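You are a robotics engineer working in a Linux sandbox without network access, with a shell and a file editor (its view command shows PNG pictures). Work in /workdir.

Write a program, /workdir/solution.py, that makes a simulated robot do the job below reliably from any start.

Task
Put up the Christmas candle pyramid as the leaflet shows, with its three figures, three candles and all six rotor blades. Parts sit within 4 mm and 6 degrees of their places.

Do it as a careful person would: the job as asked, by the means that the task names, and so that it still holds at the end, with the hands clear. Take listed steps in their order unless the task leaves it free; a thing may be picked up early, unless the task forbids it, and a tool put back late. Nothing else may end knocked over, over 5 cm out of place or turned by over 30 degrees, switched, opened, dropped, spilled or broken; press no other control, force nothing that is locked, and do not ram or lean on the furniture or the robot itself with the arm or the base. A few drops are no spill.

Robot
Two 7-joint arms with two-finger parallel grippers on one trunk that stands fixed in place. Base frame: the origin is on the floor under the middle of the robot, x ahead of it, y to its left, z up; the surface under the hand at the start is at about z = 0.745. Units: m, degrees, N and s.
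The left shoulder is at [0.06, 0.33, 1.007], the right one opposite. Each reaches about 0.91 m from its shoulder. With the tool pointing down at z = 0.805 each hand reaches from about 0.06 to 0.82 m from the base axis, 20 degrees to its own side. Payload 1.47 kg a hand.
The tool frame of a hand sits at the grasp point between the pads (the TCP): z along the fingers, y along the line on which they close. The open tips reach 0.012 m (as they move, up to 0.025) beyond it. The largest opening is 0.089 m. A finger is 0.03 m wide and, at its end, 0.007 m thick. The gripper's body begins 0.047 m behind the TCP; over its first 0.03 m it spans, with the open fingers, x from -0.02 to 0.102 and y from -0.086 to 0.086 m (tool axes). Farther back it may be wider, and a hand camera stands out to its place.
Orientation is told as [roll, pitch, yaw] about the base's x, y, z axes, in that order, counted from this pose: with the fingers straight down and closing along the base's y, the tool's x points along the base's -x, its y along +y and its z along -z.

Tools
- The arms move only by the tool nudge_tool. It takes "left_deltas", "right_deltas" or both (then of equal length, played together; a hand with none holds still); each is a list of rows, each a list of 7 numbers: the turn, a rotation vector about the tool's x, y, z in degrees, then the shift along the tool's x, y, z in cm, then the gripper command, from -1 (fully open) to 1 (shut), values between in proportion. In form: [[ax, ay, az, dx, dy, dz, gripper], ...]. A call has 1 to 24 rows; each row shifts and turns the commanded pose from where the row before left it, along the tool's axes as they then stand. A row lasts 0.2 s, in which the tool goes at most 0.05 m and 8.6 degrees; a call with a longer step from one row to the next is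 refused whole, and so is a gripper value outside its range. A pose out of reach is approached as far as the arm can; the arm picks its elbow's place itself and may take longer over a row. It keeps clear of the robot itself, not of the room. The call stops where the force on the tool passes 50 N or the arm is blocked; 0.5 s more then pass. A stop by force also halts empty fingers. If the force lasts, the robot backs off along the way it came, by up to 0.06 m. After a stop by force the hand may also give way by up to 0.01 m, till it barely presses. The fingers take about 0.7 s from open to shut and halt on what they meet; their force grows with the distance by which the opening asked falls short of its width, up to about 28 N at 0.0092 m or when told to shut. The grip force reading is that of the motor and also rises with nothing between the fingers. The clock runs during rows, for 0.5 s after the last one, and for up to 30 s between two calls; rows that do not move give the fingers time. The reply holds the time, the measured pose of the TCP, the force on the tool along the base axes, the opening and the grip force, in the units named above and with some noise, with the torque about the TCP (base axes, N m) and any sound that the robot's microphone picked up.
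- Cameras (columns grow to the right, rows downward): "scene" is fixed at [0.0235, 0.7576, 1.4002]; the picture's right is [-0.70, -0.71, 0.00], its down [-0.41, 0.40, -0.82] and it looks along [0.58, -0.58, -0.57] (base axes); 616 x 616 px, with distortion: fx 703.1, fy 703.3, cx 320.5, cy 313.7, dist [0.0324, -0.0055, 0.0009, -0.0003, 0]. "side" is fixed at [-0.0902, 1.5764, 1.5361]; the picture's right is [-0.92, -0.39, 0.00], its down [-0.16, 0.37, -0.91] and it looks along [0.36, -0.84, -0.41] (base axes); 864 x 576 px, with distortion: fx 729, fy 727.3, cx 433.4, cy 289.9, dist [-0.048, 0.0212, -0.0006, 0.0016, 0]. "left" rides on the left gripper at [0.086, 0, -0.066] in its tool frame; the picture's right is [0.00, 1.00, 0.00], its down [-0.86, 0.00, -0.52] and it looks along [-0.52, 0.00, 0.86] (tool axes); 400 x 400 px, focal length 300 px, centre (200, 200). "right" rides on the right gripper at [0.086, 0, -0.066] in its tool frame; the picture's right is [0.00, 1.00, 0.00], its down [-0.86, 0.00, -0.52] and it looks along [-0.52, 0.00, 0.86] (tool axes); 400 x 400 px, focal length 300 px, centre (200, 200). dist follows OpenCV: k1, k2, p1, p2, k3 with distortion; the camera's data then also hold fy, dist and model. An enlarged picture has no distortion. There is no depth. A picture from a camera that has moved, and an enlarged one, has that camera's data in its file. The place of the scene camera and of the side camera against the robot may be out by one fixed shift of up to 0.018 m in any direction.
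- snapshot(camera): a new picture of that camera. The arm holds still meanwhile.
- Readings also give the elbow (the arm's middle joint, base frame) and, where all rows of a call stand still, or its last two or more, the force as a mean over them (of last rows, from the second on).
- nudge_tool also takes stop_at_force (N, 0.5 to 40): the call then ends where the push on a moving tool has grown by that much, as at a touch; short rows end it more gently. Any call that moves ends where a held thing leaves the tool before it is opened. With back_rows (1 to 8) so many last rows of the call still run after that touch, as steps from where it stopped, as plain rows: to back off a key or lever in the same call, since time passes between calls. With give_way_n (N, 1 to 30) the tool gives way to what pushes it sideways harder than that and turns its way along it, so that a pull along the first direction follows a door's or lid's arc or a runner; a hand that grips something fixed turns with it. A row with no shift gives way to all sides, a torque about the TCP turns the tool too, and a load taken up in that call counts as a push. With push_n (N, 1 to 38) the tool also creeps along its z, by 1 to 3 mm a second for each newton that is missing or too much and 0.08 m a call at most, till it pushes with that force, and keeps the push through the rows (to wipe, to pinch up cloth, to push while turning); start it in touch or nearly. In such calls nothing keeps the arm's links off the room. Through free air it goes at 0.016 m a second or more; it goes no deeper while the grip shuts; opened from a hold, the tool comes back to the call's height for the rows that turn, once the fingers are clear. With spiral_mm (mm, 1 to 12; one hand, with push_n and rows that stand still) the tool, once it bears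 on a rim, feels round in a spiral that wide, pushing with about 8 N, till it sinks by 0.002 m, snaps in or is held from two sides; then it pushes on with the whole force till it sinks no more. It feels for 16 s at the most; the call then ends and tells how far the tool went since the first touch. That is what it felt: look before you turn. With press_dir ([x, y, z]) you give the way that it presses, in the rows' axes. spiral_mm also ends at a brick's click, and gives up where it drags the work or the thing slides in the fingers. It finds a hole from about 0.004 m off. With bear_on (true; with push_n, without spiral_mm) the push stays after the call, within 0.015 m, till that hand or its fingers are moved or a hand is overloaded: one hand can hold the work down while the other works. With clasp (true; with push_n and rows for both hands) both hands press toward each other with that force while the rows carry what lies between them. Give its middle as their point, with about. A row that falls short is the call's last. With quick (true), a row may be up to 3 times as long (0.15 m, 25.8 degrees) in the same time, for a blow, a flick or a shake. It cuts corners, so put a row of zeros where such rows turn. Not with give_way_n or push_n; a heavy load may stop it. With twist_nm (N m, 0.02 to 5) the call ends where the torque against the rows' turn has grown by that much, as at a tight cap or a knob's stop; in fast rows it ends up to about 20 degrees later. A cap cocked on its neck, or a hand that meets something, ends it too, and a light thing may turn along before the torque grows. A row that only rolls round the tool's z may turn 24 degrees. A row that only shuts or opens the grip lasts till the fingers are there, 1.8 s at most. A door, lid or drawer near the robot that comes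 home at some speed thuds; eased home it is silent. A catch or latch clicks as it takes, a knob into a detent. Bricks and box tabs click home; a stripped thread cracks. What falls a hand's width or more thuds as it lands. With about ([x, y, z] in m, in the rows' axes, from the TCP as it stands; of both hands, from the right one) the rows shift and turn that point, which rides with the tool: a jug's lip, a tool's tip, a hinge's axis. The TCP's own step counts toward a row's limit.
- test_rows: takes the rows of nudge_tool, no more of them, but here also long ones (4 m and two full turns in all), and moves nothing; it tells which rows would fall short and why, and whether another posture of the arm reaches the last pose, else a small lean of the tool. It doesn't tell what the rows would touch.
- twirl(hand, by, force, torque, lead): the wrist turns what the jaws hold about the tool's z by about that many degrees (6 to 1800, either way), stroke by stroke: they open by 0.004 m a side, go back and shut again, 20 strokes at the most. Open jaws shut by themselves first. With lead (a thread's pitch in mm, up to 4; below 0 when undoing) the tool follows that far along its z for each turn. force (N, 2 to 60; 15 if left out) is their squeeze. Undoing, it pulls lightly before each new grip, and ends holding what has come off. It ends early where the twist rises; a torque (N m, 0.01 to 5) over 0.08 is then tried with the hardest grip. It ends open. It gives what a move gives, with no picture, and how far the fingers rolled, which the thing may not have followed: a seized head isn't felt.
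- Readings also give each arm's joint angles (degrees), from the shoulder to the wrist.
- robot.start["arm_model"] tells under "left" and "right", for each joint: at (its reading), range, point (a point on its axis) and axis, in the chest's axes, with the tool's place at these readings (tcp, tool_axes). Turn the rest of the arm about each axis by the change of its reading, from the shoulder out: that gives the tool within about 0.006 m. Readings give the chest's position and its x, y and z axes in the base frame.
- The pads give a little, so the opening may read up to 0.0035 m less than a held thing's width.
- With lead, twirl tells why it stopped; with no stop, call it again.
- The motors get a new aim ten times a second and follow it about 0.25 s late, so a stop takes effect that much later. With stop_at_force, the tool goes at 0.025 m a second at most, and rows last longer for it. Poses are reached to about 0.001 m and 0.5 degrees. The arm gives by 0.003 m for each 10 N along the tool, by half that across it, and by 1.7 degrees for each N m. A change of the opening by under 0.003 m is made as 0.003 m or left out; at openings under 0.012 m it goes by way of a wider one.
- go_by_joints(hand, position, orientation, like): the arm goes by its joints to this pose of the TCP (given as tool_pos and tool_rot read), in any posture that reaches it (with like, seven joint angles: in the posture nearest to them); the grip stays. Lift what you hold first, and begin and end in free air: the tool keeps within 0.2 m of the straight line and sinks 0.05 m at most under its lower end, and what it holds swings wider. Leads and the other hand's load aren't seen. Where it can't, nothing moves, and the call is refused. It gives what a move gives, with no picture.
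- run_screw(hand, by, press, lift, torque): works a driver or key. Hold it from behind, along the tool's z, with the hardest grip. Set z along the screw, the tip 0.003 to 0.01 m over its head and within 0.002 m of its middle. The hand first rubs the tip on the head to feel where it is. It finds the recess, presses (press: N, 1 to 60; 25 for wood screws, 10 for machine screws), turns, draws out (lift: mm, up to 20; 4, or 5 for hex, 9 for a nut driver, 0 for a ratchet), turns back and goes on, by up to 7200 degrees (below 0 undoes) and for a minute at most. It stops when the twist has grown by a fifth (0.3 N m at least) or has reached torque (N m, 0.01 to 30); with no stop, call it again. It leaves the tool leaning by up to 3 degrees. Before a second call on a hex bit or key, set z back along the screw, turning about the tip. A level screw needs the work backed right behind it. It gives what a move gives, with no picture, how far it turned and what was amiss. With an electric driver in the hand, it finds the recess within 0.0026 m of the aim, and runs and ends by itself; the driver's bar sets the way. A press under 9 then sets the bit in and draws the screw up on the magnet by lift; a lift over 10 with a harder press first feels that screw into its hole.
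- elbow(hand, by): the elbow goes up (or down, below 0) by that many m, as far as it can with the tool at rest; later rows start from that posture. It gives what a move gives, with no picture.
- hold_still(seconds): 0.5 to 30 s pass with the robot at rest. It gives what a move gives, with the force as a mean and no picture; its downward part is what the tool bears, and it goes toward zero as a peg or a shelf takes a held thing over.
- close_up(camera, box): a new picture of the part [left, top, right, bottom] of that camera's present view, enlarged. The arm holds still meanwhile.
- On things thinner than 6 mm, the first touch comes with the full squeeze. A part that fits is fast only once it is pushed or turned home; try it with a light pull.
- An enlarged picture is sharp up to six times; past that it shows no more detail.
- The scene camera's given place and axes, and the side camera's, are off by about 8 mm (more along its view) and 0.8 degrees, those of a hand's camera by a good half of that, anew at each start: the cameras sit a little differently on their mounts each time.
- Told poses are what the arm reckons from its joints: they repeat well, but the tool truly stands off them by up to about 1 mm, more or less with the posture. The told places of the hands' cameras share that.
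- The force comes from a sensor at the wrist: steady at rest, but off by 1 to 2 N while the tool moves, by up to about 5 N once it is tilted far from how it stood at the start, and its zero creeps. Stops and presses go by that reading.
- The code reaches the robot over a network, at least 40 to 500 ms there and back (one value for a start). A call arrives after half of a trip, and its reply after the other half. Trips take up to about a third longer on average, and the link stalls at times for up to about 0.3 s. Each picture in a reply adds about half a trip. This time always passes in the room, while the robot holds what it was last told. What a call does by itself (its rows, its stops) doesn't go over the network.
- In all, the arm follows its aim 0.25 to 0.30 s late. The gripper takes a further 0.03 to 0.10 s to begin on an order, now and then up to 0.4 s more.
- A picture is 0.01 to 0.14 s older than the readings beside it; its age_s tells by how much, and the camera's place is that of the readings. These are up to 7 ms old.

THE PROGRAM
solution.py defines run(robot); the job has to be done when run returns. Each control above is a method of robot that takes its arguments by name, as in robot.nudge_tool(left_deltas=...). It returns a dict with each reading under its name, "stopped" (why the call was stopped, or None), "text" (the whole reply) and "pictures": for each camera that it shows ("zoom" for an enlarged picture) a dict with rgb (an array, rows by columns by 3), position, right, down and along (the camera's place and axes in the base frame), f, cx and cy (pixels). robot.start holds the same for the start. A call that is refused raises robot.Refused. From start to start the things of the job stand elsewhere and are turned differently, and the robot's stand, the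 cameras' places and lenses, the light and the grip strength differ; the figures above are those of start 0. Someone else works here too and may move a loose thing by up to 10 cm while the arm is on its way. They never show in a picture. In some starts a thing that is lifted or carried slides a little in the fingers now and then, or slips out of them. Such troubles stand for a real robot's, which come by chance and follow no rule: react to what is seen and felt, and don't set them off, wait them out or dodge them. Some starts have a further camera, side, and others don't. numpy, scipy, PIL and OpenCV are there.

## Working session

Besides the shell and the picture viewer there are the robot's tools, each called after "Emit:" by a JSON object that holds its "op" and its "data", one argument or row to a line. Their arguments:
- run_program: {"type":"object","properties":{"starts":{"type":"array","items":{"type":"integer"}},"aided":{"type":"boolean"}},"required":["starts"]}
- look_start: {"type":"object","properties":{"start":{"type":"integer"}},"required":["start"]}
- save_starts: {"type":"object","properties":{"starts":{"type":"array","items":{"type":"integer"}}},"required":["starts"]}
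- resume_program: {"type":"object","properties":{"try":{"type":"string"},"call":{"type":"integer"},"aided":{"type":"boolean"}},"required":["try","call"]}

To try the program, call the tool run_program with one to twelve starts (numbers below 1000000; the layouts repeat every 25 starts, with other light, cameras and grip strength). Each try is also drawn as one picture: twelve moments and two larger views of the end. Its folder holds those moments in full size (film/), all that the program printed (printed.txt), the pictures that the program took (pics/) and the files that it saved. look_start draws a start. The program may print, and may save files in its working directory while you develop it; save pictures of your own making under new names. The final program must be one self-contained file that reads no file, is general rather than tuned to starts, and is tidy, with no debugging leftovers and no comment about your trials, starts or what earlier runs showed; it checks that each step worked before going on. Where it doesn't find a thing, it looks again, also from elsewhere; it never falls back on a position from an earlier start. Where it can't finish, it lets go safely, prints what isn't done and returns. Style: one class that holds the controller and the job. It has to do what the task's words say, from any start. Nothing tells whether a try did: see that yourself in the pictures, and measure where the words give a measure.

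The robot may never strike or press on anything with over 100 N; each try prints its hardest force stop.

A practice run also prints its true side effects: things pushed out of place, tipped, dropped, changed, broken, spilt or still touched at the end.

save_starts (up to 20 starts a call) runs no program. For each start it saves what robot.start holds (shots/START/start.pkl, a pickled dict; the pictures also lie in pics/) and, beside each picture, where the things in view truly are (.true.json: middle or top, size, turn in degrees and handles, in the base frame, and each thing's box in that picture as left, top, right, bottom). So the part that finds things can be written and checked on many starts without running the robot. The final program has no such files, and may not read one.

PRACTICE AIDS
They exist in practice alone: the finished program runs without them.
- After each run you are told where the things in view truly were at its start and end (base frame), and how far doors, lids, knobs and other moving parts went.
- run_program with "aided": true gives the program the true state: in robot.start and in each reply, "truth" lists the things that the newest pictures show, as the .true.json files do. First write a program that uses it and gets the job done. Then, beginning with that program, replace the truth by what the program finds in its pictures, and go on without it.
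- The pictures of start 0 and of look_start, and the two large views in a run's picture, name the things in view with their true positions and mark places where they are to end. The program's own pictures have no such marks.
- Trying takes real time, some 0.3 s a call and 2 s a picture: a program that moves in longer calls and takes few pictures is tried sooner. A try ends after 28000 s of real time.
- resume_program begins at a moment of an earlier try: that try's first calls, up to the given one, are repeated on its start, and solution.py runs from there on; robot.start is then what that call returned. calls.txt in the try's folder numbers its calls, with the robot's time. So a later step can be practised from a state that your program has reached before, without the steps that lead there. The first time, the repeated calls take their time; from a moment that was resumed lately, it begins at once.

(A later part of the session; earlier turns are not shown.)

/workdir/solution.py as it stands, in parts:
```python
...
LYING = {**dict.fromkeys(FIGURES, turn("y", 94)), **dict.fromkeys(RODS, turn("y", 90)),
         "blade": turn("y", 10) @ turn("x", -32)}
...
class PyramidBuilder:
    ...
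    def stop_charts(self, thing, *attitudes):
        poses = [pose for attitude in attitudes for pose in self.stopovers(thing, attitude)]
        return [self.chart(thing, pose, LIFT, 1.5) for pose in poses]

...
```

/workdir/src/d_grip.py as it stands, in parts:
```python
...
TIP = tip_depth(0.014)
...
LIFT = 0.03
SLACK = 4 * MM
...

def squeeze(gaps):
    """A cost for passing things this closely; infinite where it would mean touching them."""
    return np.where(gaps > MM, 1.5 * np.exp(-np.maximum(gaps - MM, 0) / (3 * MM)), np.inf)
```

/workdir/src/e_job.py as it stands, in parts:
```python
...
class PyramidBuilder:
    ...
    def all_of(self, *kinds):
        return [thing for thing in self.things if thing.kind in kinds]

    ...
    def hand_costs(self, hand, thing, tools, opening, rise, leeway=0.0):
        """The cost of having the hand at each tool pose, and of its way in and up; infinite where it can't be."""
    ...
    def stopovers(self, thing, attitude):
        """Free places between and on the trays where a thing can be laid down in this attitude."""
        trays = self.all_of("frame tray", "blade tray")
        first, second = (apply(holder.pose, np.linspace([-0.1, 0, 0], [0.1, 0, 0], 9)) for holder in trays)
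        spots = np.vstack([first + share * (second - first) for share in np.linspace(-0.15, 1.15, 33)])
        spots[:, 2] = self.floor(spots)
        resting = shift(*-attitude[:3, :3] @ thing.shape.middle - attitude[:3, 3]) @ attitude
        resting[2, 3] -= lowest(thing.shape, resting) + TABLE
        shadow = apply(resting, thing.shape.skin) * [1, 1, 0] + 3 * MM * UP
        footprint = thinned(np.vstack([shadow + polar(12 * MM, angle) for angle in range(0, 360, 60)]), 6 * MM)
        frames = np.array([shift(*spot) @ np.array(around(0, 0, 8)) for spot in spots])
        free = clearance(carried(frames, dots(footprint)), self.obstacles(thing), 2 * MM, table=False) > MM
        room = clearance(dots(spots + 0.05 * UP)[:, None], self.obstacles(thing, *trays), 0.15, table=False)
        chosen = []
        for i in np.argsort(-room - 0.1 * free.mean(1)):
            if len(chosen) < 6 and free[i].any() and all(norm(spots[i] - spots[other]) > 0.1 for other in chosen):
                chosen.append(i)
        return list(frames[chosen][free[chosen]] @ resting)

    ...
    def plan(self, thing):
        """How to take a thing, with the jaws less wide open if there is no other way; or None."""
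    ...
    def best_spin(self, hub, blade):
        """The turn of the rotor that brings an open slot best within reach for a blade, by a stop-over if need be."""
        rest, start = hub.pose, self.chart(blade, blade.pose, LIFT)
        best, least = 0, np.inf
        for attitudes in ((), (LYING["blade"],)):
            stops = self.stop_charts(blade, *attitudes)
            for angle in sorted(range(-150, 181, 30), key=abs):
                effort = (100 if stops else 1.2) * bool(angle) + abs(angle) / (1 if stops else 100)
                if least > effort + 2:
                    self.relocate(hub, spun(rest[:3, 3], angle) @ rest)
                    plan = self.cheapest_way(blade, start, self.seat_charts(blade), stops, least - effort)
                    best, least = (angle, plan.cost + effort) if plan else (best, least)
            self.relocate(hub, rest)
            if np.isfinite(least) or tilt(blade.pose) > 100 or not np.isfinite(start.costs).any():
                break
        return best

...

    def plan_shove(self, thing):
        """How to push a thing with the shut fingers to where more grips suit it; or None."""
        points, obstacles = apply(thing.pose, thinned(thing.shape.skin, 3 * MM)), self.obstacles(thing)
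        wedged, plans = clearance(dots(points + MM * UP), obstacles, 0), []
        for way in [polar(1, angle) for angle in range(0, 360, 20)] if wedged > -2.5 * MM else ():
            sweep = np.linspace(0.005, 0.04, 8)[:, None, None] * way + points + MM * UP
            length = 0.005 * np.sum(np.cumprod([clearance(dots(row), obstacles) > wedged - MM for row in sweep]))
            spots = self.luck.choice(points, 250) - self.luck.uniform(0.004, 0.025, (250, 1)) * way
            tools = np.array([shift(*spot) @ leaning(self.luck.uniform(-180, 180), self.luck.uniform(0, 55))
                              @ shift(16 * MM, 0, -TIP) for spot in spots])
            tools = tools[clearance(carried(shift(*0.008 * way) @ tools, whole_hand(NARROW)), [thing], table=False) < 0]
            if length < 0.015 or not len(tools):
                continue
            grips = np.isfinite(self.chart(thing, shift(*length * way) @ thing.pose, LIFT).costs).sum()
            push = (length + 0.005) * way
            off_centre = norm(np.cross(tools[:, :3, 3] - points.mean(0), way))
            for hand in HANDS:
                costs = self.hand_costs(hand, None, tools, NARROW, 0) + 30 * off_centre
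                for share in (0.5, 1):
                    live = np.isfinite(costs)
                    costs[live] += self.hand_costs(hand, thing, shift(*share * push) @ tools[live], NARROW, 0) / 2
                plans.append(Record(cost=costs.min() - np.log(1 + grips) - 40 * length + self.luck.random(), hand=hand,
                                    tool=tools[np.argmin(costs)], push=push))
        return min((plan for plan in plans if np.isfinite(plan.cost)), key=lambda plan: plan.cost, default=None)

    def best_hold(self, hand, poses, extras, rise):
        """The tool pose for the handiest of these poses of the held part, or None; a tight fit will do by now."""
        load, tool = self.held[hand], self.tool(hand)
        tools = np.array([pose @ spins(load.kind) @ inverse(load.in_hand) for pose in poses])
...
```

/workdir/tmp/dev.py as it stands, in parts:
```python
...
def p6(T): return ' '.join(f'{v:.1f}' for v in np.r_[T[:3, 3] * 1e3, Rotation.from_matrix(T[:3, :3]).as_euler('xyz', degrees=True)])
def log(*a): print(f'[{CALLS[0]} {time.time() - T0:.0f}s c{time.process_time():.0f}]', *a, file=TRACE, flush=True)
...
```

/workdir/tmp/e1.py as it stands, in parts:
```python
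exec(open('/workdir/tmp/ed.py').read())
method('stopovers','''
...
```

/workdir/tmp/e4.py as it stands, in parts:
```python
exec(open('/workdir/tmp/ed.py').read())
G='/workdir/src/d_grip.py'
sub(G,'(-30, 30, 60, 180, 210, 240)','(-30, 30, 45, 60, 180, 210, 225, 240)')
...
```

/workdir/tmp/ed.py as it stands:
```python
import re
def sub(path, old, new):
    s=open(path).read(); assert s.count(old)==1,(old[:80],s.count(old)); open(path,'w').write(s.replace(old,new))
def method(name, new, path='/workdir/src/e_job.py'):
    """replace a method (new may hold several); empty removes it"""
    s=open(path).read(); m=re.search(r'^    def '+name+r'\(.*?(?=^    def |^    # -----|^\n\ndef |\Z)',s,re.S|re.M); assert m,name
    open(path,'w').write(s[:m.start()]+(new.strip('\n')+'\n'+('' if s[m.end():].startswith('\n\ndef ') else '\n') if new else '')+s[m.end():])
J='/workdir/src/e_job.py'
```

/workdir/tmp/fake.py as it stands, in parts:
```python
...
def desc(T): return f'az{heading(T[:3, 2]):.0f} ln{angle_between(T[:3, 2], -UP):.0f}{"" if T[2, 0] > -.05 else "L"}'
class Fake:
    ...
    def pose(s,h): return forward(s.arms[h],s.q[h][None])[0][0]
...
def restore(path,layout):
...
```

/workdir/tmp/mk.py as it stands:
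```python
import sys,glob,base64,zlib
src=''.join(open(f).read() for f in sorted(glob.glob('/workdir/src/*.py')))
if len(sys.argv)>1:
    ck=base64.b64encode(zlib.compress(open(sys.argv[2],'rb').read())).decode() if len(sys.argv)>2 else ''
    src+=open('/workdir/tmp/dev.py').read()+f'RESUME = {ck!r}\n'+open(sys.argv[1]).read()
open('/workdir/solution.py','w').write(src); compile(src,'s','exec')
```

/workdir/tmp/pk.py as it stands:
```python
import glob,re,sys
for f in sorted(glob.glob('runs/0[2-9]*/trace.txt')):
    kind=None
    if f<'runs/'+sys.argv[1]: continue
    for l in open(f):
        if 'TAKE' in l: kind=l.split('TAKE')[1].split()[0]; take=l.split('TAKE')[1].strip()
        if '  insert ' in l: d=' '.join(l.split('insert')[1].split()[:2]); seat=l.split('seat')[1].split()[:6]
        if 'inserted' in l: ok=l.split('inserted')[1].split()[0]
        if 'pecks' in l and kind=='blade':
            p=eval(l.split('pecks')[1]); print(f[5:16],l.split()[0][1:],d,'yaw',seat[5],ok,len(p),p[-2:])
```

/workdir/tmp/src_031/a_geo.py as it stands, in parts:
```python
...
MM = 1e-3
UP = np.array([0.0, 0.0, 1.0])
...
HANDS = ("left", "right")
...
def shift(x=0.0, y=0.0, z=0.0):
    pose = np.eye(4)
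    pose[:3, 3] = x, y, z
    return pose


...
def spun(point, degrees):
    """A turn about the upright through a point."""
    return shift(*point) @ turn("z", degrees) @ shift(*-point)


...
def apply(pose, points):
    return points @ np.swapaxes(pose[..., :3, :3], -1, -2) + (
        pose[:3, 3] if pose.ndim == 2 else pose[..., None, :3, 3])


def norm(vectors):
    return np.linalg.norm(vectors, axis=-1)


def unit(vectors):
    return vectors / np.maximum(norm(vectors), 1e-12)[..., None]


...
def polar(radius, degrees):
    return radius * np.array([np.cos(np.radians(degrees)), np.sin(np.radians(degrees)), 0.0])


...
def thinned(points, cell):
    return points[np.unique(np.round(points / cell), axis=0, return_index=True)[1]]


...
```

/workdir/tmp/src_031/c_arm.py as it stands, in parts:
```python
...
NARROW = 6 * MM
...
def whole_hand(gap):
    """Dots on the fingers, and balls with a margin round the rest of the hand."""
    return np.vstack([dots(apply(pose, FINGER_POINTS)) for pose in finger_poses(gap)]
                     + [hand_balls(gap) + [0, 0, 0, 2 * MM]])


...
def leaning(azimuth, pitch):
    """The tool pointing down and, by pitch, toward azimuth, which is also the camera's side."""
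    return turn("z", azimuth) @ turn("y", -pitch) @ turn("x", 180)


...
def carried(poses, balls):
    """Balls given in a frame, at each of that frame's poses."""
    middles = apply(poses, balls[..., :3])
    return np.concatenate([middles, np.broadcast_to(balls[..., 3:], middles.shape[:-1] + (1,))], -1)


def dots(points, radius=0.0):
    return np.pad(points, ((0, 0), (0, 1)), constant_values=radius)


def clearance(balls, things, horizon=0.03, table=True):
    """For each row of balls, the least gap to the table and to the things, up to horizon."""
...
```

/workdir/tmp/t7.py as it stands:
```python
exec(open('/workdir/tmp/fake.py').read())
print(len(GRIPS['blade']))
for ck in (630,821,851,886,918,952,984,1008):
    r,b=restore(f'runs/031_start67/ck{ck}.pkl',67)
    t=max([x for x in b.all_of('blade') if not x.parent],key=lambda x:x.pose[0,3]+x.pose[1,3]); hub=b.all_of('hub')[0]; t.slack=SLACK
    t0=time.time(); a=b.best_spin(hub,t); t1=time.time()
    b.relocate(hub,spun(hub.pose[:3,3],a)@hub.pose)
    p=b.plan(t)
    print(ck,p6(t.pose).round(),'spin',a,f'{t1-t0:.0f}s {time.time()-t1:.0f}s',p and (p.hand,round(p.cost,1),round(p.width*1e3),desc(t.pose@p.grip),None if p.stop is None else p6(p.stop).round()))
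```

View /workdir/tmp/a.png

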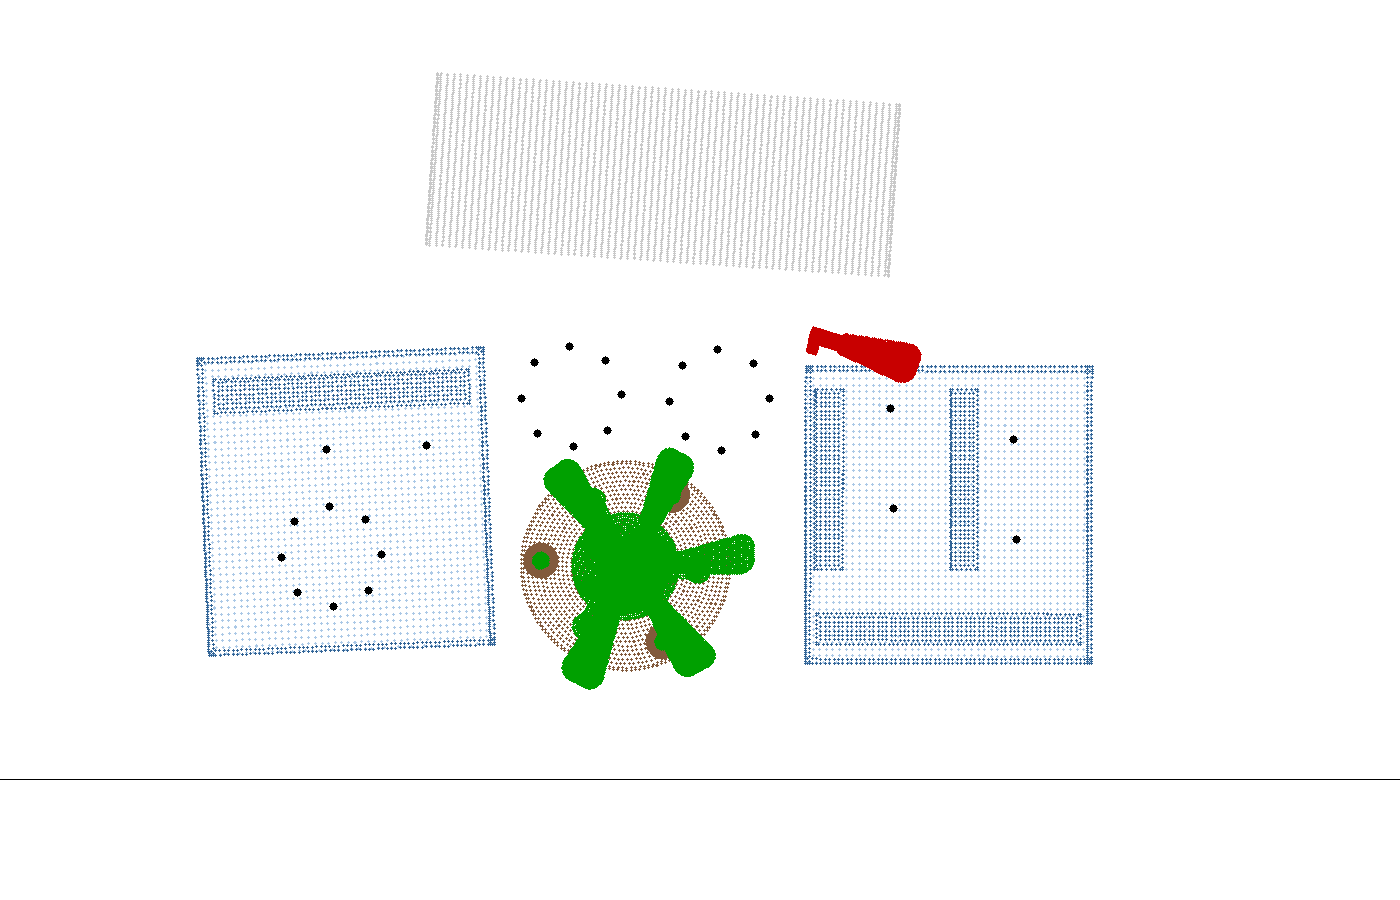

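```bash
cd /workdir && sed -i 's/if len(chosen) < 6 and free/if len(chosen) < 8 and free/' src/e_job.py && time OMP_NUM_THREADS=1 python3 tmp/t7.py; W=200 tmp/tv.sh 031_start67 780 990 'detect\|appraise\|hub p\|fit#' | head -70
```

```text
575
630 [ 808. -104.  752.  -67.   -3. -107.] spin 0 4s 0s None
821 [ 808. -104.  752.  -67.   -3. -107.] spin 0 1s 0s None
851 [ 805. -146.  749.  -78.   -7. -107.] spin 0 1s 0s None
886 [ 809. -148.  750.  -72.   -5. -108.] spin 0 1s 0s None
918 [ 808. -148.  752.  -61.   -1. -106.] spin 30 3s 2s ('right', np.float64(12.2), 13, 'az75 ln44', array([ 697., -283.,  764.,  -32.,   10.,  180.]))
952 [ 845. -148.  751.  -61.   -1. -130.] spin 30 3s 2s ('right', np.float64(11.2), 14, 'az61 ln56', array([ 749., -172.,  764.,  -32.,   10.,  180.]))
984 [ 844. -147.  752.  -50.    3. -121.] spin 30 3s 2s ('right', np.float64(10.2), 14, 'az63 ln58', array([ 749., -172.,  764.,  -32.,   10.,  180.]))
1008 [723.  14. 757. -32.  10. -45.] spin 0 3s 3s ('right', np.float64(10.7), 13, 'az87 ln37L', array([ 631., -286.,  764.,  -32.,   10.,    0.]))
788 SETBACK in take : the fingers met something on their way to the blade
789 TAKE blade 684.0 -116.7 764.0 -1.0 1.3 -89.9 left cost 6.3 w9 s4 az-91 lean34 
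801 dF [-0.2 0.4 -0.3]
801 lifted gap 0.0094 F [-0.3 0.2 -0.1]
815 insert az-19 lean38 seat 616.0 57.7 904.8 5.3 -4.0 -23.1 from -0.2 0.3 14.8 -0.0 -0.2 -0.2 F [ 0.4 -0.6 0.4]
818 inserted True 1.8 -1.3 -3.7 -0.0 -0.4 -0.2 F [ 0.1 -0.5 8. ]
818 pecks [[0.8, -0.5, -3.1], [1.8, -1.3, -3.7]]
818 letgo gap 0.0094 F [ 0.1 -0.5 8. ]
821 VERIFIED blade True
821 LOOK AGAIN blade
834 SHOVE blade 807.3 -103.5 751.2 -66.1 -3.0 -106.4 ('right', np.float64(0.4), '800.9 -89.9 775.9 180.0 -47.8 28.8', 'az29 lean48', array([ -8., -44., 0.]))
840 LOSE blade
840 SETBACK in fetch : no grip suited the blade as it lay
840 SEARCH ['blade'] 1
851 racks []
851 ENTER [('blade', 0.26, 805, -146, 749, 78)] 
851 LOOK AGAIN blade
865 SHOVE blade 804.5 -146.1 750.0 -77.6 -6.5 -106.2 ('right', np.float64(1.1), '776.3 -170.0 786.9 180.0 -46.4 66.8', 'az67 lean46', array([ 42., -15., 0.]))
874 touch row 6 [[0.1, 1.5, 0.7]]
876 LOSE blade
876 SETBACK in fetch : no grip suited the blade as it lay
876 SEARCH ['blade'] 1
886 racks []
886 ENTER [('blade', 0.27, 809, -148, 750, 72)] 
886 LOOK AGAIN blade
900 SHOVE blade 808.5 -148.0 750.5 -73.3 -4.6 -108.0 ('right', np.float64(0.9), '772.3 -189.3 794.1 180.0 -20.3 41.2', 'az41 lean20', array([45., 0., 0.]))
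908 LOSE blade
908 SETBACK in fetch : no grip suited the blade as it lay
908 SEARCH ['blade'] 1
918 racks []
918 ENTER [('blade', 0.25, 808, -148, 752, 61)] 
918 LOOK AGAIN blade
932 SHOVE blade 808.1 -147.6 751.8 -63.6 -1.9 -106.0 ('right', np.float64(0.1), '809.8 -254.6 776.8 180.0 -32.6 66.2', 'az66 lean33', array([-6., 34., 0.]))
940 touch row 9 [[0.2, 0.5, 0.3]]
942 LOSE blade
942 SETBACK in fetch : no grip suited the blade as it lay
942 SEARCH ['blade'] 1
952 racks []
952 ENTER [('blade', 0.29, 845, -148, 751, 61)] 
952 LOOK AGAIN blade
966 SHOVE blade 844.6 -147.6 751.6 -62.2 -1.5 -129.4 ('right', np.float64(-1.6), '790.3 -170.5 788.6 180.0 -38.0 -32.3', 'az-32 lean38', array([ 23., -39., 0.]))
972 LOSE blade
972 SETBACK in fetch : no grip suited the blade as it lay
972 SEARCH ['blade'] 1
984 racks []
984 ENTER [('blade', 0.31, 844, -147, 752, 50)] 
984 TAKE blade 844.1 -146.7 752.2 -49.9 3.0 -120.8 right cost 5.4 w13 s4 az40 lean30 STOP 722.8 14.4 758.4 -32.0 10.0 -45.0
real	0m29.417s
user	0m28.860s
sys	0m0.527s
```

```bash
cd /workdir && cat > tmp/e2.py <<'EOF'
exec(open('/workdir/tmp/ed.py').read())
method('plan_shove','''
    def plan_shove(self, thing):
        """How to push or turn a thing with the shut fingers so that more grips suit it; or None."""
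        points, obstacles = apply(thing.pose, thinned(thing.shape.skin, 3 * MM)), self.obstacles(thing)
        wedged, plans = clearance(dots(points + MM * UP), obstacles, 0), []
        for angle, side in product(range(0, 360, 20), (0, -0.7, 0.7)) if wedged > -2.5 * MM else ():
            way, across = polar(1, angle), polar(1, angle + 90)
            contact = points.mean(0) + side * np.ptp(points @ across) / 2 * across
            sweep = np.array([pushed(points, contact, step * way) for step in np.linspace(0.005, 0.04, 8)])
            steps = np.sum(np.cumprod(clearance(carried(sweep, dots(points + MM * UP)), obstacles) > wedged - MM))
            spots = self.luck.choice(points, 250) - self.luck.uniform(0.004, 0.025, (250, 1)) * way
            spots = spots[np.abs((spots - contact) @ across) < 0.015]
            if steps < 3 or not len(spots):
                continue
            tools = np.array([shift(*spot) @ leaning(self.luck.uniform(-180, 180), self.luck.uniform(0, 55))
                              @ shift(16 * MM, 0, -TIP) for spot in spots])
            misses = clearance(carried(shift(*0.008 * way) @ tools, whole_hand(NARROW)), [thing], table=False) > 0
            grips = np.isfinite(self.chart(thing, sweep[steps - 1] @ thing.pose, LIFT).costs).sum()
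            push = 0.005 * (steps + 1) * way
            for hand in HANDS:
                costs = self.hand_costs(hand, None, tools, NARROW, 0) + np.where(misses, np.inf, 0)
                for share in (0.5, 1):
                    live = np.isfinite(costs)
                    costs[live] += self.hand_costs(hand, thing, shift(*share * push) @ tools[live], NARROW, 0) / 2
                plans.append(Record(cost=costs.min() - np.log(1 + grips) - 0.2 * steps + self.luck.random(), hand=hand,
                                    tool=tools[np.argmin(costs)], push=push))
        return min((plan for plan in plans if np.isfinite(plan.cost)), key=lambda plan: plan.cost, default=None)
''')
sub('/workdir/src/d_grip.py','''def squeeze(gaps):''','''def pushed(points, contact, push):
    """How a thing made of these points slides and turns on the table under a push at the contact."""
    middle = points.mean(0)
    lever, spread = np.cross(contact - middle, unit(push))[2], np.sum(np.var(points[:, :2], 0))
    angle = np.degrees(norm(push) * lever / (spread + lever ** 2))
    return shift(*push * spread / (spread + lever ** 2)) @ spun(middle, angle)


def squeeze(gaps):''')
EOF
python3 tmp/e2.py; cat > tmp/t10.py <<'EOF'
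exec(open('/workdir/tmp/fake.py').read())
src=open('/workdir/src/e_job.py').read()
for ck in (821,851,886):
    r,b=restore(f'runs/031_start67/ck{ck}.pkl',67)
    t=max([x for x in b.all_of('blade') if not x.parent],key=lambda x:x.pose[0,3]+x.pose[1,3]); t.slack=SLACK/2
    seen=[]
    old=b.chart
    def chart(thing,pose,*a,**k):
        c=old(thing,pose,*a,**k); seen.append((np.isfinite(c.costs).sum(),p6(pose).round()[[0,1,5]].tolist())); return c
    b.chart=chart
    for k in range(2):
        seen.clear(); t0=time.time(); p=b.plan_shove(t)
        print(ck,p6(t.pose).round(),f'{time.time()-t0:.0f}s',p and (p.hand,round(p.cost,1),p6(p.tool).round()[:3],desc(p.tool),(p.push*1e3).round()))
    print('  ',sorted(seen,reverse=True)[:12],len(seen))
EOF
OMP_NUM_THREADS=1 python3 tmp/t10.py
```

```text
821 [ 808. -104.  752.  -67.   -3. -107.] 6s ('right', np.float64(-2.2), array([ 786., -126.,  791.]), 'az-17 ln32', array([45.,  0.,  0.]))
821 [ 808. -104.  752.  -67.   -3. -107.] 4s ('right', np.float64(-2.6), array([ 788., -106.,  782.]), 'az8 ln46', array([45.,  0.,  0.]))
   [(np.int64(17), [847.0, -123.0, -139.0]), (np.int64(13), [835.0, -120.0, -130.0]), (np.int64(12), [853.0, -107.0, -144.0]), (np.int64(12), [853.0, -115.0, -144.0]), (np.int64(12), [853.0, -121.0, -144.0]), (np.int64(12), [848.0, -93.0, -140.0]), (np.int64(9), [829.0, -119.0, -126.0]), (np.int64(9), [825.0, -88.0, -123.0]), (np.int64(9), [821.0, -118.0, -120.0]), (np.int64(9), [814.0, -120.0, -117.0]), (np.int64(4), [801.0, -91.0, -107.0]), (np.int64(4), [801.0, -117.0, -107.0])] 34
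851 [ 805. -146.  749.  -78.   -7. -107.] 3s ('right', np.float64(-0.1), array([ 785., -256.,  786.]), 'az3 ln13', array([23., 39.,  0.]))
851 [ 805. -146.  749.  -78.   -7. -107.] 3s ('right', np.float64(-0.0), array([ 763., -199.,  798.]), 'az34 ln31', array([ 42., -15.,   0.]))
   [(np.int64(0), [845.0, -146.0, -107.0]), (np.int64(0), [843.0, -133.0, -107.0]), (np.int64(0), [843.0, -160.0, -107.0]), (np.int64(0), [836.0, -121.0, -107.0]), (np.int64(0), [836.0, -172.0, -107.0]), (np.int64(0), [825.0, -112.0, -107.0]), (np.int64(0), [825.0, -181.0, -107.0]), (np.int64(0), [823.0, -145.0, -121.0]), (np.int64(0), [823.0, -148.0, -121.0]), (np.int64(0), [823.0, -151.0, -121.0]), (np.int64(0), [823.0, -153.0, -121.0]), (np.int64(0), [821.0, -140.0, -120.0])] 25
886 [ 809. -148.  750.  -72.   -5. -108.] 4s ('right', np.float64(-0.3), array([ 769., -190.,  793.]), 'az37 ln31', array([ 42., -15.,   0.]))
886 [ 809. -148.  750.  -72.   -5. -108.] 4s ('right', np.float64(-0.6), array([ 764., -206.,  795.]), 'az48 ln21', array([42., 15.,  0.]))
   [(np.int64(3), [830.0, -141.0, -125.0]), (np.int64(3), [827.0, -147.0, -123.0]), (np.int64(3), [827.0, -150.0, -123.0]), (np.int64(3), [827.0, -153.0, -122.0]), (np.int64(3), [826.0, -155.0, -122.0]), (np.int64(0), [849.0, -148.0, -108.0]), (np.int64(0), [846.0, -135.0, -108.0]), (np.int64(0), [846.0, -162.0, -108.0]), (np.int64(0), [839.0, -123.0, -108.0]), (np.int64(0), [839.0, -174.0, -108.0]), (np.int64(0), [829.0, -114.0, -108.0]), (np.int64(0), [829.0, -183.0, -108.0])] 26
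```

```bash
cd /workdir && cat > tmp/e3.py <<'EOF'
exec(open('/workdir/tmp/ed.py').read())
sub(J,'''        for attitudes in ((), (LYING["blade"],)):
            stops = self.stop_charts(blade, *attitudes)
            for angle in sorted(range(-150, 181, 30), key=abs):
                effort = (100 if stops else 1.2) * bool(angle) + abs(angle) / (1 if stops else 100)
''','''        for attitudes, reluctance in (([], 1), ([LYING["blade"]], 100)):
            stops = self.stop_charts(blade, *attitudes)
            for angle in sorted(range(-150, 181, 30), key=abs):
                effort = reluctance * (1.2 * bool(angle) + abs(angle) / 100)
''')
EOF
python3 tmp/e3.py; OMP_NUM_THREADS=1 python3 tmp/t7.py | tail -4; cat tmp/m1.py; awk 'length>120' src/*.py; rm -rf tmp/src_032; cp -r src tmp/src_032; python3 tmp/mk.py tmp/m1.py; python3 -c "import ast;ast.parse(open('solution.py').read())"
```

```text
918 [ 808. -148.  752.  -61.   -1. -106.] spin 30 3s 3s ('right', np.float64(12.2), 13, 'az75 ln44', array([ 697., -283.,  764.,  -32.,   10.,  180.]))
952 [ 845. -148.  751.  -61.   -1. -130.] spin 30 4s 3s ('right', np.float64(11.2), 14, 'az61 ln56', array([ 749., -172.,  764.,  -32.,   10.,  180.]))
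984 [ 844. -147.  752.  -50.    3. -121.] spin 30 3s 3s ('right', np.float64(10.2), 14, 'az63 ln58', array([ 749., -172.,  764.,  -32.,   10.,  180.]))
1008 [723.  14. 757. -32.  10. -45.] spin 0 3s 2s ('right', np.float64(10.7), 13, 'az87 ln37L', array([ 631., -286.,  764.,  -32.,   10.,    0.]))
def main(b):
    b.run()
```

Emit:
{"op": "run_program", "data": {
  "starts": [92,69,72,98],
  "aided": true
}}

```text
start 92: the program ran to its end; ended at 1385 s after 866 calls; force stops 0; side effects: none; picture: runs/032_start92/film.png
truly, at the start (base frame, m): pyramid plinth middle [0.603, 0.069, 0.76], turned 176.0 degrees; turntable middle [0.673, 0.251, 0.768], turned -88.0 degrees; wooden snowman middle [0.533, -0.102, 0.781], turned 62.0 degrees; wooden fir middle [0.546, -0.246, 0.782], turned -90.0 degrees; wooden fir middle [0.546, -0.328, 0.782], turned -90.0 degrees; slim red candle middle [0.575, -0.11, 0.778], turned -144.0 degrees; turned pillar middle [0.758, 0.417, 0.815], turned -88.0 degrees; slim red candle middle [0.546, -0.204, 0.778], turned -90.0 degrees; turned pillar middle [0.761, 0.357, 0.815], turned -88.0 degrees; slim red candle middle [0.755, -0.364, 0.772], turned 175.0 degrees; turned pillar middle [0.763, 0.297, 0.815], turned -88.0 degrees; pyramid shaft middle [0.766, 0.237, 0.812], turned -88.0 degrees; three-armed yoke middle [0.614, 0.369, 0.755], turned -88.0 degrees; rotor hub middle [0.562, 0.234, 0.774], turned -61.0 degrees; rotor blade middle [0.796, -0.147, 0.755], turned -107.0 degrees; rotor blade middle [0.765, -0.31, 0.758], turned -173.0 degrees
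truly, at the end (base frame, m): pyramid plinth middle [0.604, 0.069, 0.76], turned 176.0 degrees; turntable middle [0.604, 0.069, 0.78], turned -102.0 degrees; wooden snowman middle [0.573, 0.076, 0.795], turned -95.0 degrees; wooden fir middle [0.625, 0.093, 0.796], turned 2.0 degrees; wooden fir middle [0.614, 0.039, 0.796], turned 109.0 degrees; slim red candle middle [0.61, 0.146, 0.79], turned -41.0 degrees; turned pillar middle [0.599, 0.003, 0.814], turned -78.0 degrees; slim red candle middle [0.535, 0.036, 0.79], turned -96.0 degrees; turned pillar middle [0.663, 0.098, 0.814], turned -94.0 degrees; slim red candle middle [0.668, 0.026, 0.79], turned -170.0 degrees; turned pillar middle [0.549, 0.106, 0.813], turned -94.0 degrees; pyramid shaft middle [0.604, 0.069, 0.838], turned -94.0 degrees; three-armed yoke middle [0.619, 0.076, 0.87], turned -64.0 degrees; rotor hub middle [0.604, 0.069, 0.912], turned -87.0 degrees; rotor blade middle [0.608, 0.005, 0.903], turned -87.0 degrees; rotor blade middle [0.547, 0.097, 0.904], turned 153.0 degrees
Setback: the right arm found no free way.
Setback: no grip suited the blade as it lay.
The pyramid is up.

start 69: the program ran to its end; ended at 1381 s after 879 calls; force stops 0; side effects: none; picture: runs/032_start69/film.png
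truly, at the start (base frame, m): pyramid plinth middle [0.701, 0.047, 0.76], turned -63.0 degrees; turntable middle [0.658, 0.253, 0.768], turned -90.0 degrees; wooden snowman middle [0.546, -0.163, 0.781], turned -90.0 degrees; wooden fir middle [0.546, -0.246, 0.782], turned -90.0 degrees; wooden fir middle [0.537, -0.433, 0.756], turned -9.0 degrees; slim red candle middle [0.546, -0.122, 0.778], turned -90.0 degrees; turned pillar middle [0.75, 0.415, 0.815], turned -90.0 degrees; slim red candle middle [0.506, -0.283, 0.772], turned 116.0 degrees; turned pillar middle [0.75, 0.355, 0.815], turned -90.0 degrees; slim red candle middle [0.546, -0.287, 0.778], turned -90.0 degrees; turned pillar middle [0.75, 0.295, 0.815], turned -90.0 degrees; pyramid shaft middle [0.75, 0.235, 0.812], turned -90.0 degrees; three-armed yoke middle [0.605, 0.373, 0.755], turned -90.0 degrees; rotor hub middle [0.562, 0.245, 0.774], turned -90.0 degrees; rotor blade middle [0.748, -0.163, 0.767], turned -90.0 degrees; rotor blade middle [0.787, -0.295, 0.755], turned -53.0 degrees
truly, at the end (base frame, m): pyramid plinth middle [0.701, 0.047, 0.76], turned -63.0 degrees; turntable middle [0.702, 0.047, 0.78], turned -133.0 degrees; wooden snowman middle [0.732, 0.056, 0.795], turned 17.0 degrees; wooden fir middle [0.679, 0.069, 0.796], turned -13.0 degrees; wooden fir middle [0.694, 0.016, 0.796], turned -151.0 degrees; slim red candle middle [0.633, 0.011, 0.79], turned -137.0 degrees; turned pillar middle [0.698, -0.019, 0.814], turned -107.0 degrees; slim red candle middle [0.767, 0.005, 0.79], turned 30.0 degrees; turned pillar middle [0.646, 0.082, 0.814], turned -93.0 degrees; slim red candle middle [0.705, 0.124, 0.79], turned -168.0 degrees; turned pillar middle [0.76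, 0.078, 0.814], turned -109.0 degrees; pyramid shaft middle [0.702, 0.047, 0.838], turned -161.0 degrees; three-armed yoke middle [0.715, 0.055, 0.87], turned -63.0 degrees; rotor hub middle [0.701, 0.047, 0.912], turned 152.0 degrees; rotor blade middle [0.645, 0.078, 0.903], turned 152.0 degrees; rotor blade middle [0.756, 0.081, 0.903], turned 32.0 degrees
The pyramid is up.

start 72: the program ran to its end; ended at 1562 s after 897 calls; force stops 0; side effects: none; picture: runs/032_start72/film.png
truly, at the start (base frame, m): pyramid plinth middle [0.592, 0.013, 0.76], turned -96.0 degrees; turntable middle [0.608, 0.203, 0.768], turned -90.0 degrees; wooden snowman middle [0.495, -0.259, 0.781], turned -132.0 degrees; wooden fir middle [0.476, -0.074, 0.756], turned 170.0 degrees; wooden fir middle [0.551, -0.394, 0.764], turned -109.0 degrees; slim red candle middle [0.637, -0.136, 0.772], turned -83.0 degrees; turned pillar middle [0.7, 0.365, 0.815], turned -90.0 degrees; slim red candle middle [0.455, -0.154, 0.772], turned -79.0 degrees; turned pillar middle [0.7, 0.305, 0.815], turned -90.0 degrees; slim red candle middle [0.52, -0.318, 0.778], turned -11.0 degrees; turned pillar middle [0.7, 0.245, 0.815], turned -90.0 degrees; pyramid shaft middle [0.7, 0.185, 0.812], turned -90.0 degrees; three-armed yoke middle [0.573, 0.357, 0.755], turned 66.0 degrees; rotor hub middle [0.512, 0.195, 0.774], turned -90.0 degrees; rotor blade middle [0.731, -0.202, 0.755], turned -9.0 degrees; rotor blade middle [0.753, -0.325, 0.755], turned 40.0 degrees
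truly, at the end (base frame, m): pyramid plinth middle [0.592, 0.012, 0.76], turned -96.0 degrees; turntable middle [0.593, 0.012, 0.78], turned -112.0 degrees; wooden snowman middle [0.563, 0.024, 0.795], turned -48.0 degrees; wooden fir middle [0.618, 0.032, 0.796], turned -3.0 degrees; wooden fir middle [0.597, -0.019, 0.796], turned -41.0 degrees; slim red candle middle [0.516, 0.019, 0.79], turned -55.0 degrees; turned pillar middle [0.658, 0.006, 0.813], turned -95.0 degrees; slim red candle middle [0.637, 0.075, 0.79], turned -163.0 degrees; turned pillar middle [0.554, -0.042, 0.814], turned -95.0 degrees; slim red candle middle [0.625, -0.058, 0.79], turned -26.0 degrees; turned pillar middle [0.565, 0.072, 0.813], turned -96.0 degrees; pyramid shaft middle [0.593, 0.013, 0.838], turned -96.0 degrees; three-armed yoke middle [0.586, 0.027, 0.87], turned 24.0 degrees; rotor hub middle [0.594, 0.013, 0.912], turned -140.0 degrees; rotor blade middle [0.654, -0.009, 0.903], turned -20.0 degrees; rotor blade middle [0.582, 0.076, 0.903], turned 100.0 degrees
Setback: the fir lies otherwise than it seemed.
Setback: the shaft did not go in.
The pyramid is up.

start 98: the program ran to its end; ended at 1338 s after 844 calls; force stops 0; side effects: none; picture: runs/032_start98/film.png
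truly, at the start (base frame, m): pyramid plinth middle [0.558, -0.434, 0.76], turned -134.0 degrees; turntable middle [0.701, -0.277, 0.768], turned -133.0 degrees; wooden snowman middle [0.306, -0.466, 0.781], turned -135.0 degrees; wooden fir middle [0.303, -0.536, 0.764], turned 23.0 degrees; wooden fir middle [0.243, -0.472, 0.775], turned 132.0 degrees; slim red candle middle [0.284, -0.433, 0.772], turned -1.0 degrees; turned pillar middle [0.879, -0.22, 0.815], turned -133.0 degrees; slim red candle middle [0.391, -0.442, 0.772], turned -84.0 degrees; turned pillar middle [0.838, -0.264, 0.815], turned -133.0 degrees; slim red candle middle [0.219, -0.553, 0.778], turned -135.0 degrees; turned pillar middle [0.798, -0.308, 0.815], turned -133.0 degrees; pyramid shaft middle [0.757, -0.352, 0.812], turned -133.0 degrees; three-armed yoke middle [0.743, -0.152, 0.755], turned -133.0 degrees; rotor hub middle [0.625, -0.217, 0.774], turned -133.0 degrees; rotor blade middle [0.481, -0.627, 0.755], turned -38.0 degrees; rotor blade middle [0.362, -0.709, 0.762], turned 18.0 degrees
truly, at the end (base frame, m): pyramid plinth middle [0.558, -0.434, 0.76], turned -134.0 degrees; turntable middle [0.558, -0.434, 0.78], turned -140.0 degrees; wooden snowman middle [0.589, -0.428, 0.795], turned 8.0 degrees; wooden fir middle [0.547, -0.463, 0.796], turned 146.0 degrees; wooden fir middle [0.538, -0.409, 0.796], turned 62.0 degrees; slim red candle middle [0.633, -0.413, 0.79], turned 46.0 degrees; turned pillar middle [0.495, -0.451, 0.814], turned -45.0 degrees; slim red candle middle [0.504, -0.38, 0.79], turned -44.0 degrees; turned pillar middle [0.606, -0.48, 0.814], turned -59.0 degrees; slim red candle middle [0.539, -0.509, 0.79], turned -105.0 degrees;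 turned pillar middle [0.575, -0.37, 0.813], turned -134.0 degrees; pyramid shaft middle [0.559, -0.434, 0.838], turned -123.0 degrees; three-armed yoke middle [0.57, -0.446, 0.87], turned -134.0 degrees; rotor hub middle [0.559, -0.434, 0.912], turned -138.0 degrees; rotor blade middle [0.546, -0.371, 0.904], turned 102.0 degrees; rotor blade middle [0.573, -0.496, 0.903], turned -78.0 degrees
Setback: the fir lies otherwise than it seemed.
The pyramid is up.
```

```bash
cd /workdir; for s in 92 69 72 98; do echo == $s; grep -n "SETBACK\|SHOVE\|WRIGGLE\|MEASURED\|SLID\|PUTDOWN\|LOSE\|SOUND\|PRESS\|LOOK AGAIN\|SPIN\|REFUSED" runs/032_start$s/trace.txt | cut -c1-170; tail -1 runs/032_start$s/trace.txt; done; python3 tmp/pk.py 032 | tail -8
```

```text
== 92
77:[139 380s c115]   SLID?
102:[169 417s c120]   SLID?
113:[177 434s c123]   MEASURED 2 0.9 -0.7 1.0 0.9 -3.9 -0.3
117:[183 443s c125]   SLID?
162:[248 527s c136]   SLID?
169:[263 555s c144]   MEASURED 2 1.5 -0.4 -1.5 -0.1 0.3 0.6
219:[331 654s c156]   SLID?
286:[430 813s c172]   SLID?
293:[438 830s c174]   MEASURED 2 -6.3 -0.4 1.2 -0.1 3.2 -0.0
355:[513 964s c190]   SLID?
378:[546 1024s c197]   SLID?
393:[564 1072s c209] SETBACK in move : the right arm found no free way
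608:[728 1447s c285]   SLID?
615:[736 1465s c288]   MEASURED 2 2.1 -0.7 -0.3 -0.3 -1.2 -0.7
642:[748 1498s c295] LOOK AGAIN blade
644:[759 1518s c299] SETBACK in fetch : no grip suited the blade as it lay
645:[759 1525s c305] SPIN -30 right cost 2.5 az58 lean28
657:[789 1585s c313] PUTDOWN blade
683:[822 1654s c323]   SLID?
690:[830 1673s c325]   MEASURED 2 0.4 0.3 -0.2 -0.6 -0.5 0.4
[866 1758s c345] end
== 69
78:[150 381s c111]   SLID?
89:[160 398s c114]   MEASURED 2 1.3 1.7 1.7 0.6 -1.7 1.7
145:[228 488s c127]   SLID?
156:[236 505s c131]   MEASURED 2 2.9 -0.4 1.8 0.3 -5.8 1.7
196:[299 587s c142]   SLID?
203:[307 602s c144]   MEASURED 2 0.8 -2.4 0.0 -0.6 -0.1 -0.1
330:[487 899s c175]   SLID?
413:[588 1090s c200]   SLID?
443:[610 1145s c213] PUTDOWN blade
472:[640 1197s c220]   SLID?
479:[648 1214s c222]   MEASURED 2 0.3 -1.5 -1.1 -0.9 0.2 0.1
529:[683 1289s c234]   SLID?
536:[691 1310s c237]   MEASURED 2 1.6 0.9 -0.4 0.2 -0.3 -0.2
540:[695 1317s c237]   SLID?
610:[735 1419s c259] SPIN -60 right cost 2.7 az83 lean32
663:[787 1534s c281] SPIN -90 right cost 3.1 az83 lean32
668:[804 1578s c286] SPIN -30 right cost 2.7 az51 lean27
[879 1742s c319] end
== 72
68:[123 366s c112] SETBACK in take : the fir lies otherwise than it seemed
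107:[174 446s c127] PUTDOWN fir
125:[203 486s c132]   SLID?
136:[211 503s c137]   MEASURED 2 -0.1 -0.4 -0.8 0.1 -1.6 -0.6
279:[428 848s c171]   SLID?
286:[436 867s c174]   MEASURED 2 -0.5 0.4 -0.4 0.4 0.1 -0.0
312:[475 935s c180]   SLID?
319:[483 953s c182]   MEASURED 2 0.2 0.4 -0.9 0.1 -0.7 -0.0
356:[525 1036s c192]   SLID?
367:[541 1067s c193] SETBACK in place : the shaft did not go in
378:[544 1077s c196]   SLID?
385:[552 1094s c198]   MEASURED 2 1.5 0.6 -2.6 0.0 -1.3 0.0
473:[650 1296s c223]   SLID?
480:[658 1315s c225]   MEASURED 2 1.0 1.1 -1.1 1.1 -3.7 0.9
514:[686 1382s c237] PUTDOWN blade
635:[784 1596s c270]   SLID?
642:[793 1617s c271]   MEASURED 2 -0.8 -0.1 -0.1 -0.6 -0.2 -0.1
646:[797 1624s c272]   SLID?
[897 1889s c330] end
== 98
70:[148 394s c126] SETBACK in take : the fir lies otherwise than it seemed
78:[161 415s c132] PUTDOWN fir
128:[232 513s c148]   SLID?
154:[263 556s c155]   SLID?
155:[267 564s c157]    REFUSED go_by_joints it found no way there; nothing moved {'position': [0.337, -0.31, 0.916], 'orientation': [0.031, 77.003, 158.219], 'like': [86.
166:[276 576s c158]   MEASURED 2 -0.6 -1.0 -1.1 0.7 -0.4 -1.1
388:[593 1145s c238] PUTDOWN blade
417:[626 1208s c245]   SLID?
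424:[638 1235s c249]   MEASURED 2 -0.6 0.5 -0.3 -0.4 0.1 -0.9
522:[705 1374s c271]   SLID?
617:[774 1534s c299]   SLID?
[843 1704s c338] end
032_start92 745 az125 lean34 yaw 125.4 True 2 [[0.9, -0.3, -1.1], [0.8, -0.6, -1.9]]
032_start92 838 az95 lean32 yaw -85.3 True 2 [[0.4, 0.0, -0.4], [0.2, 1.0, -1.0]]
032_start98 647 az-80 lean25 yaw 100.4 True 2 [[-0.1, -0.5, 0.4], [0.2, -1.7, -0.5]]
032_start98 678 az113 lean10 yaw -79.7 True 2 [[0.7, 0.2, -0.3], [1.2, 0.3, -1.2]]
032_start98 710 az38 lean46 yaw -139.2 True 2 [[0.4, 0.6, 0.0], [0.0, 1.7, -1.2]]
032_start98 745 az-137 lean38 yaw 40.4 True 2 [[0.7, -0.3, -0.5], [1.5, -0.7, -2.4]]
032_start98 779 az-20 lean36 yaw 160.9 True 2 [[0.1, 0.1, -1.5], [-0.7, 0.2, -1.8]]
032_start98 813 az-17 lean52 yaw -18.2 True 2 [[0.8, 0.1, 0.4], [2.1, -0.5, 0.1]]
```

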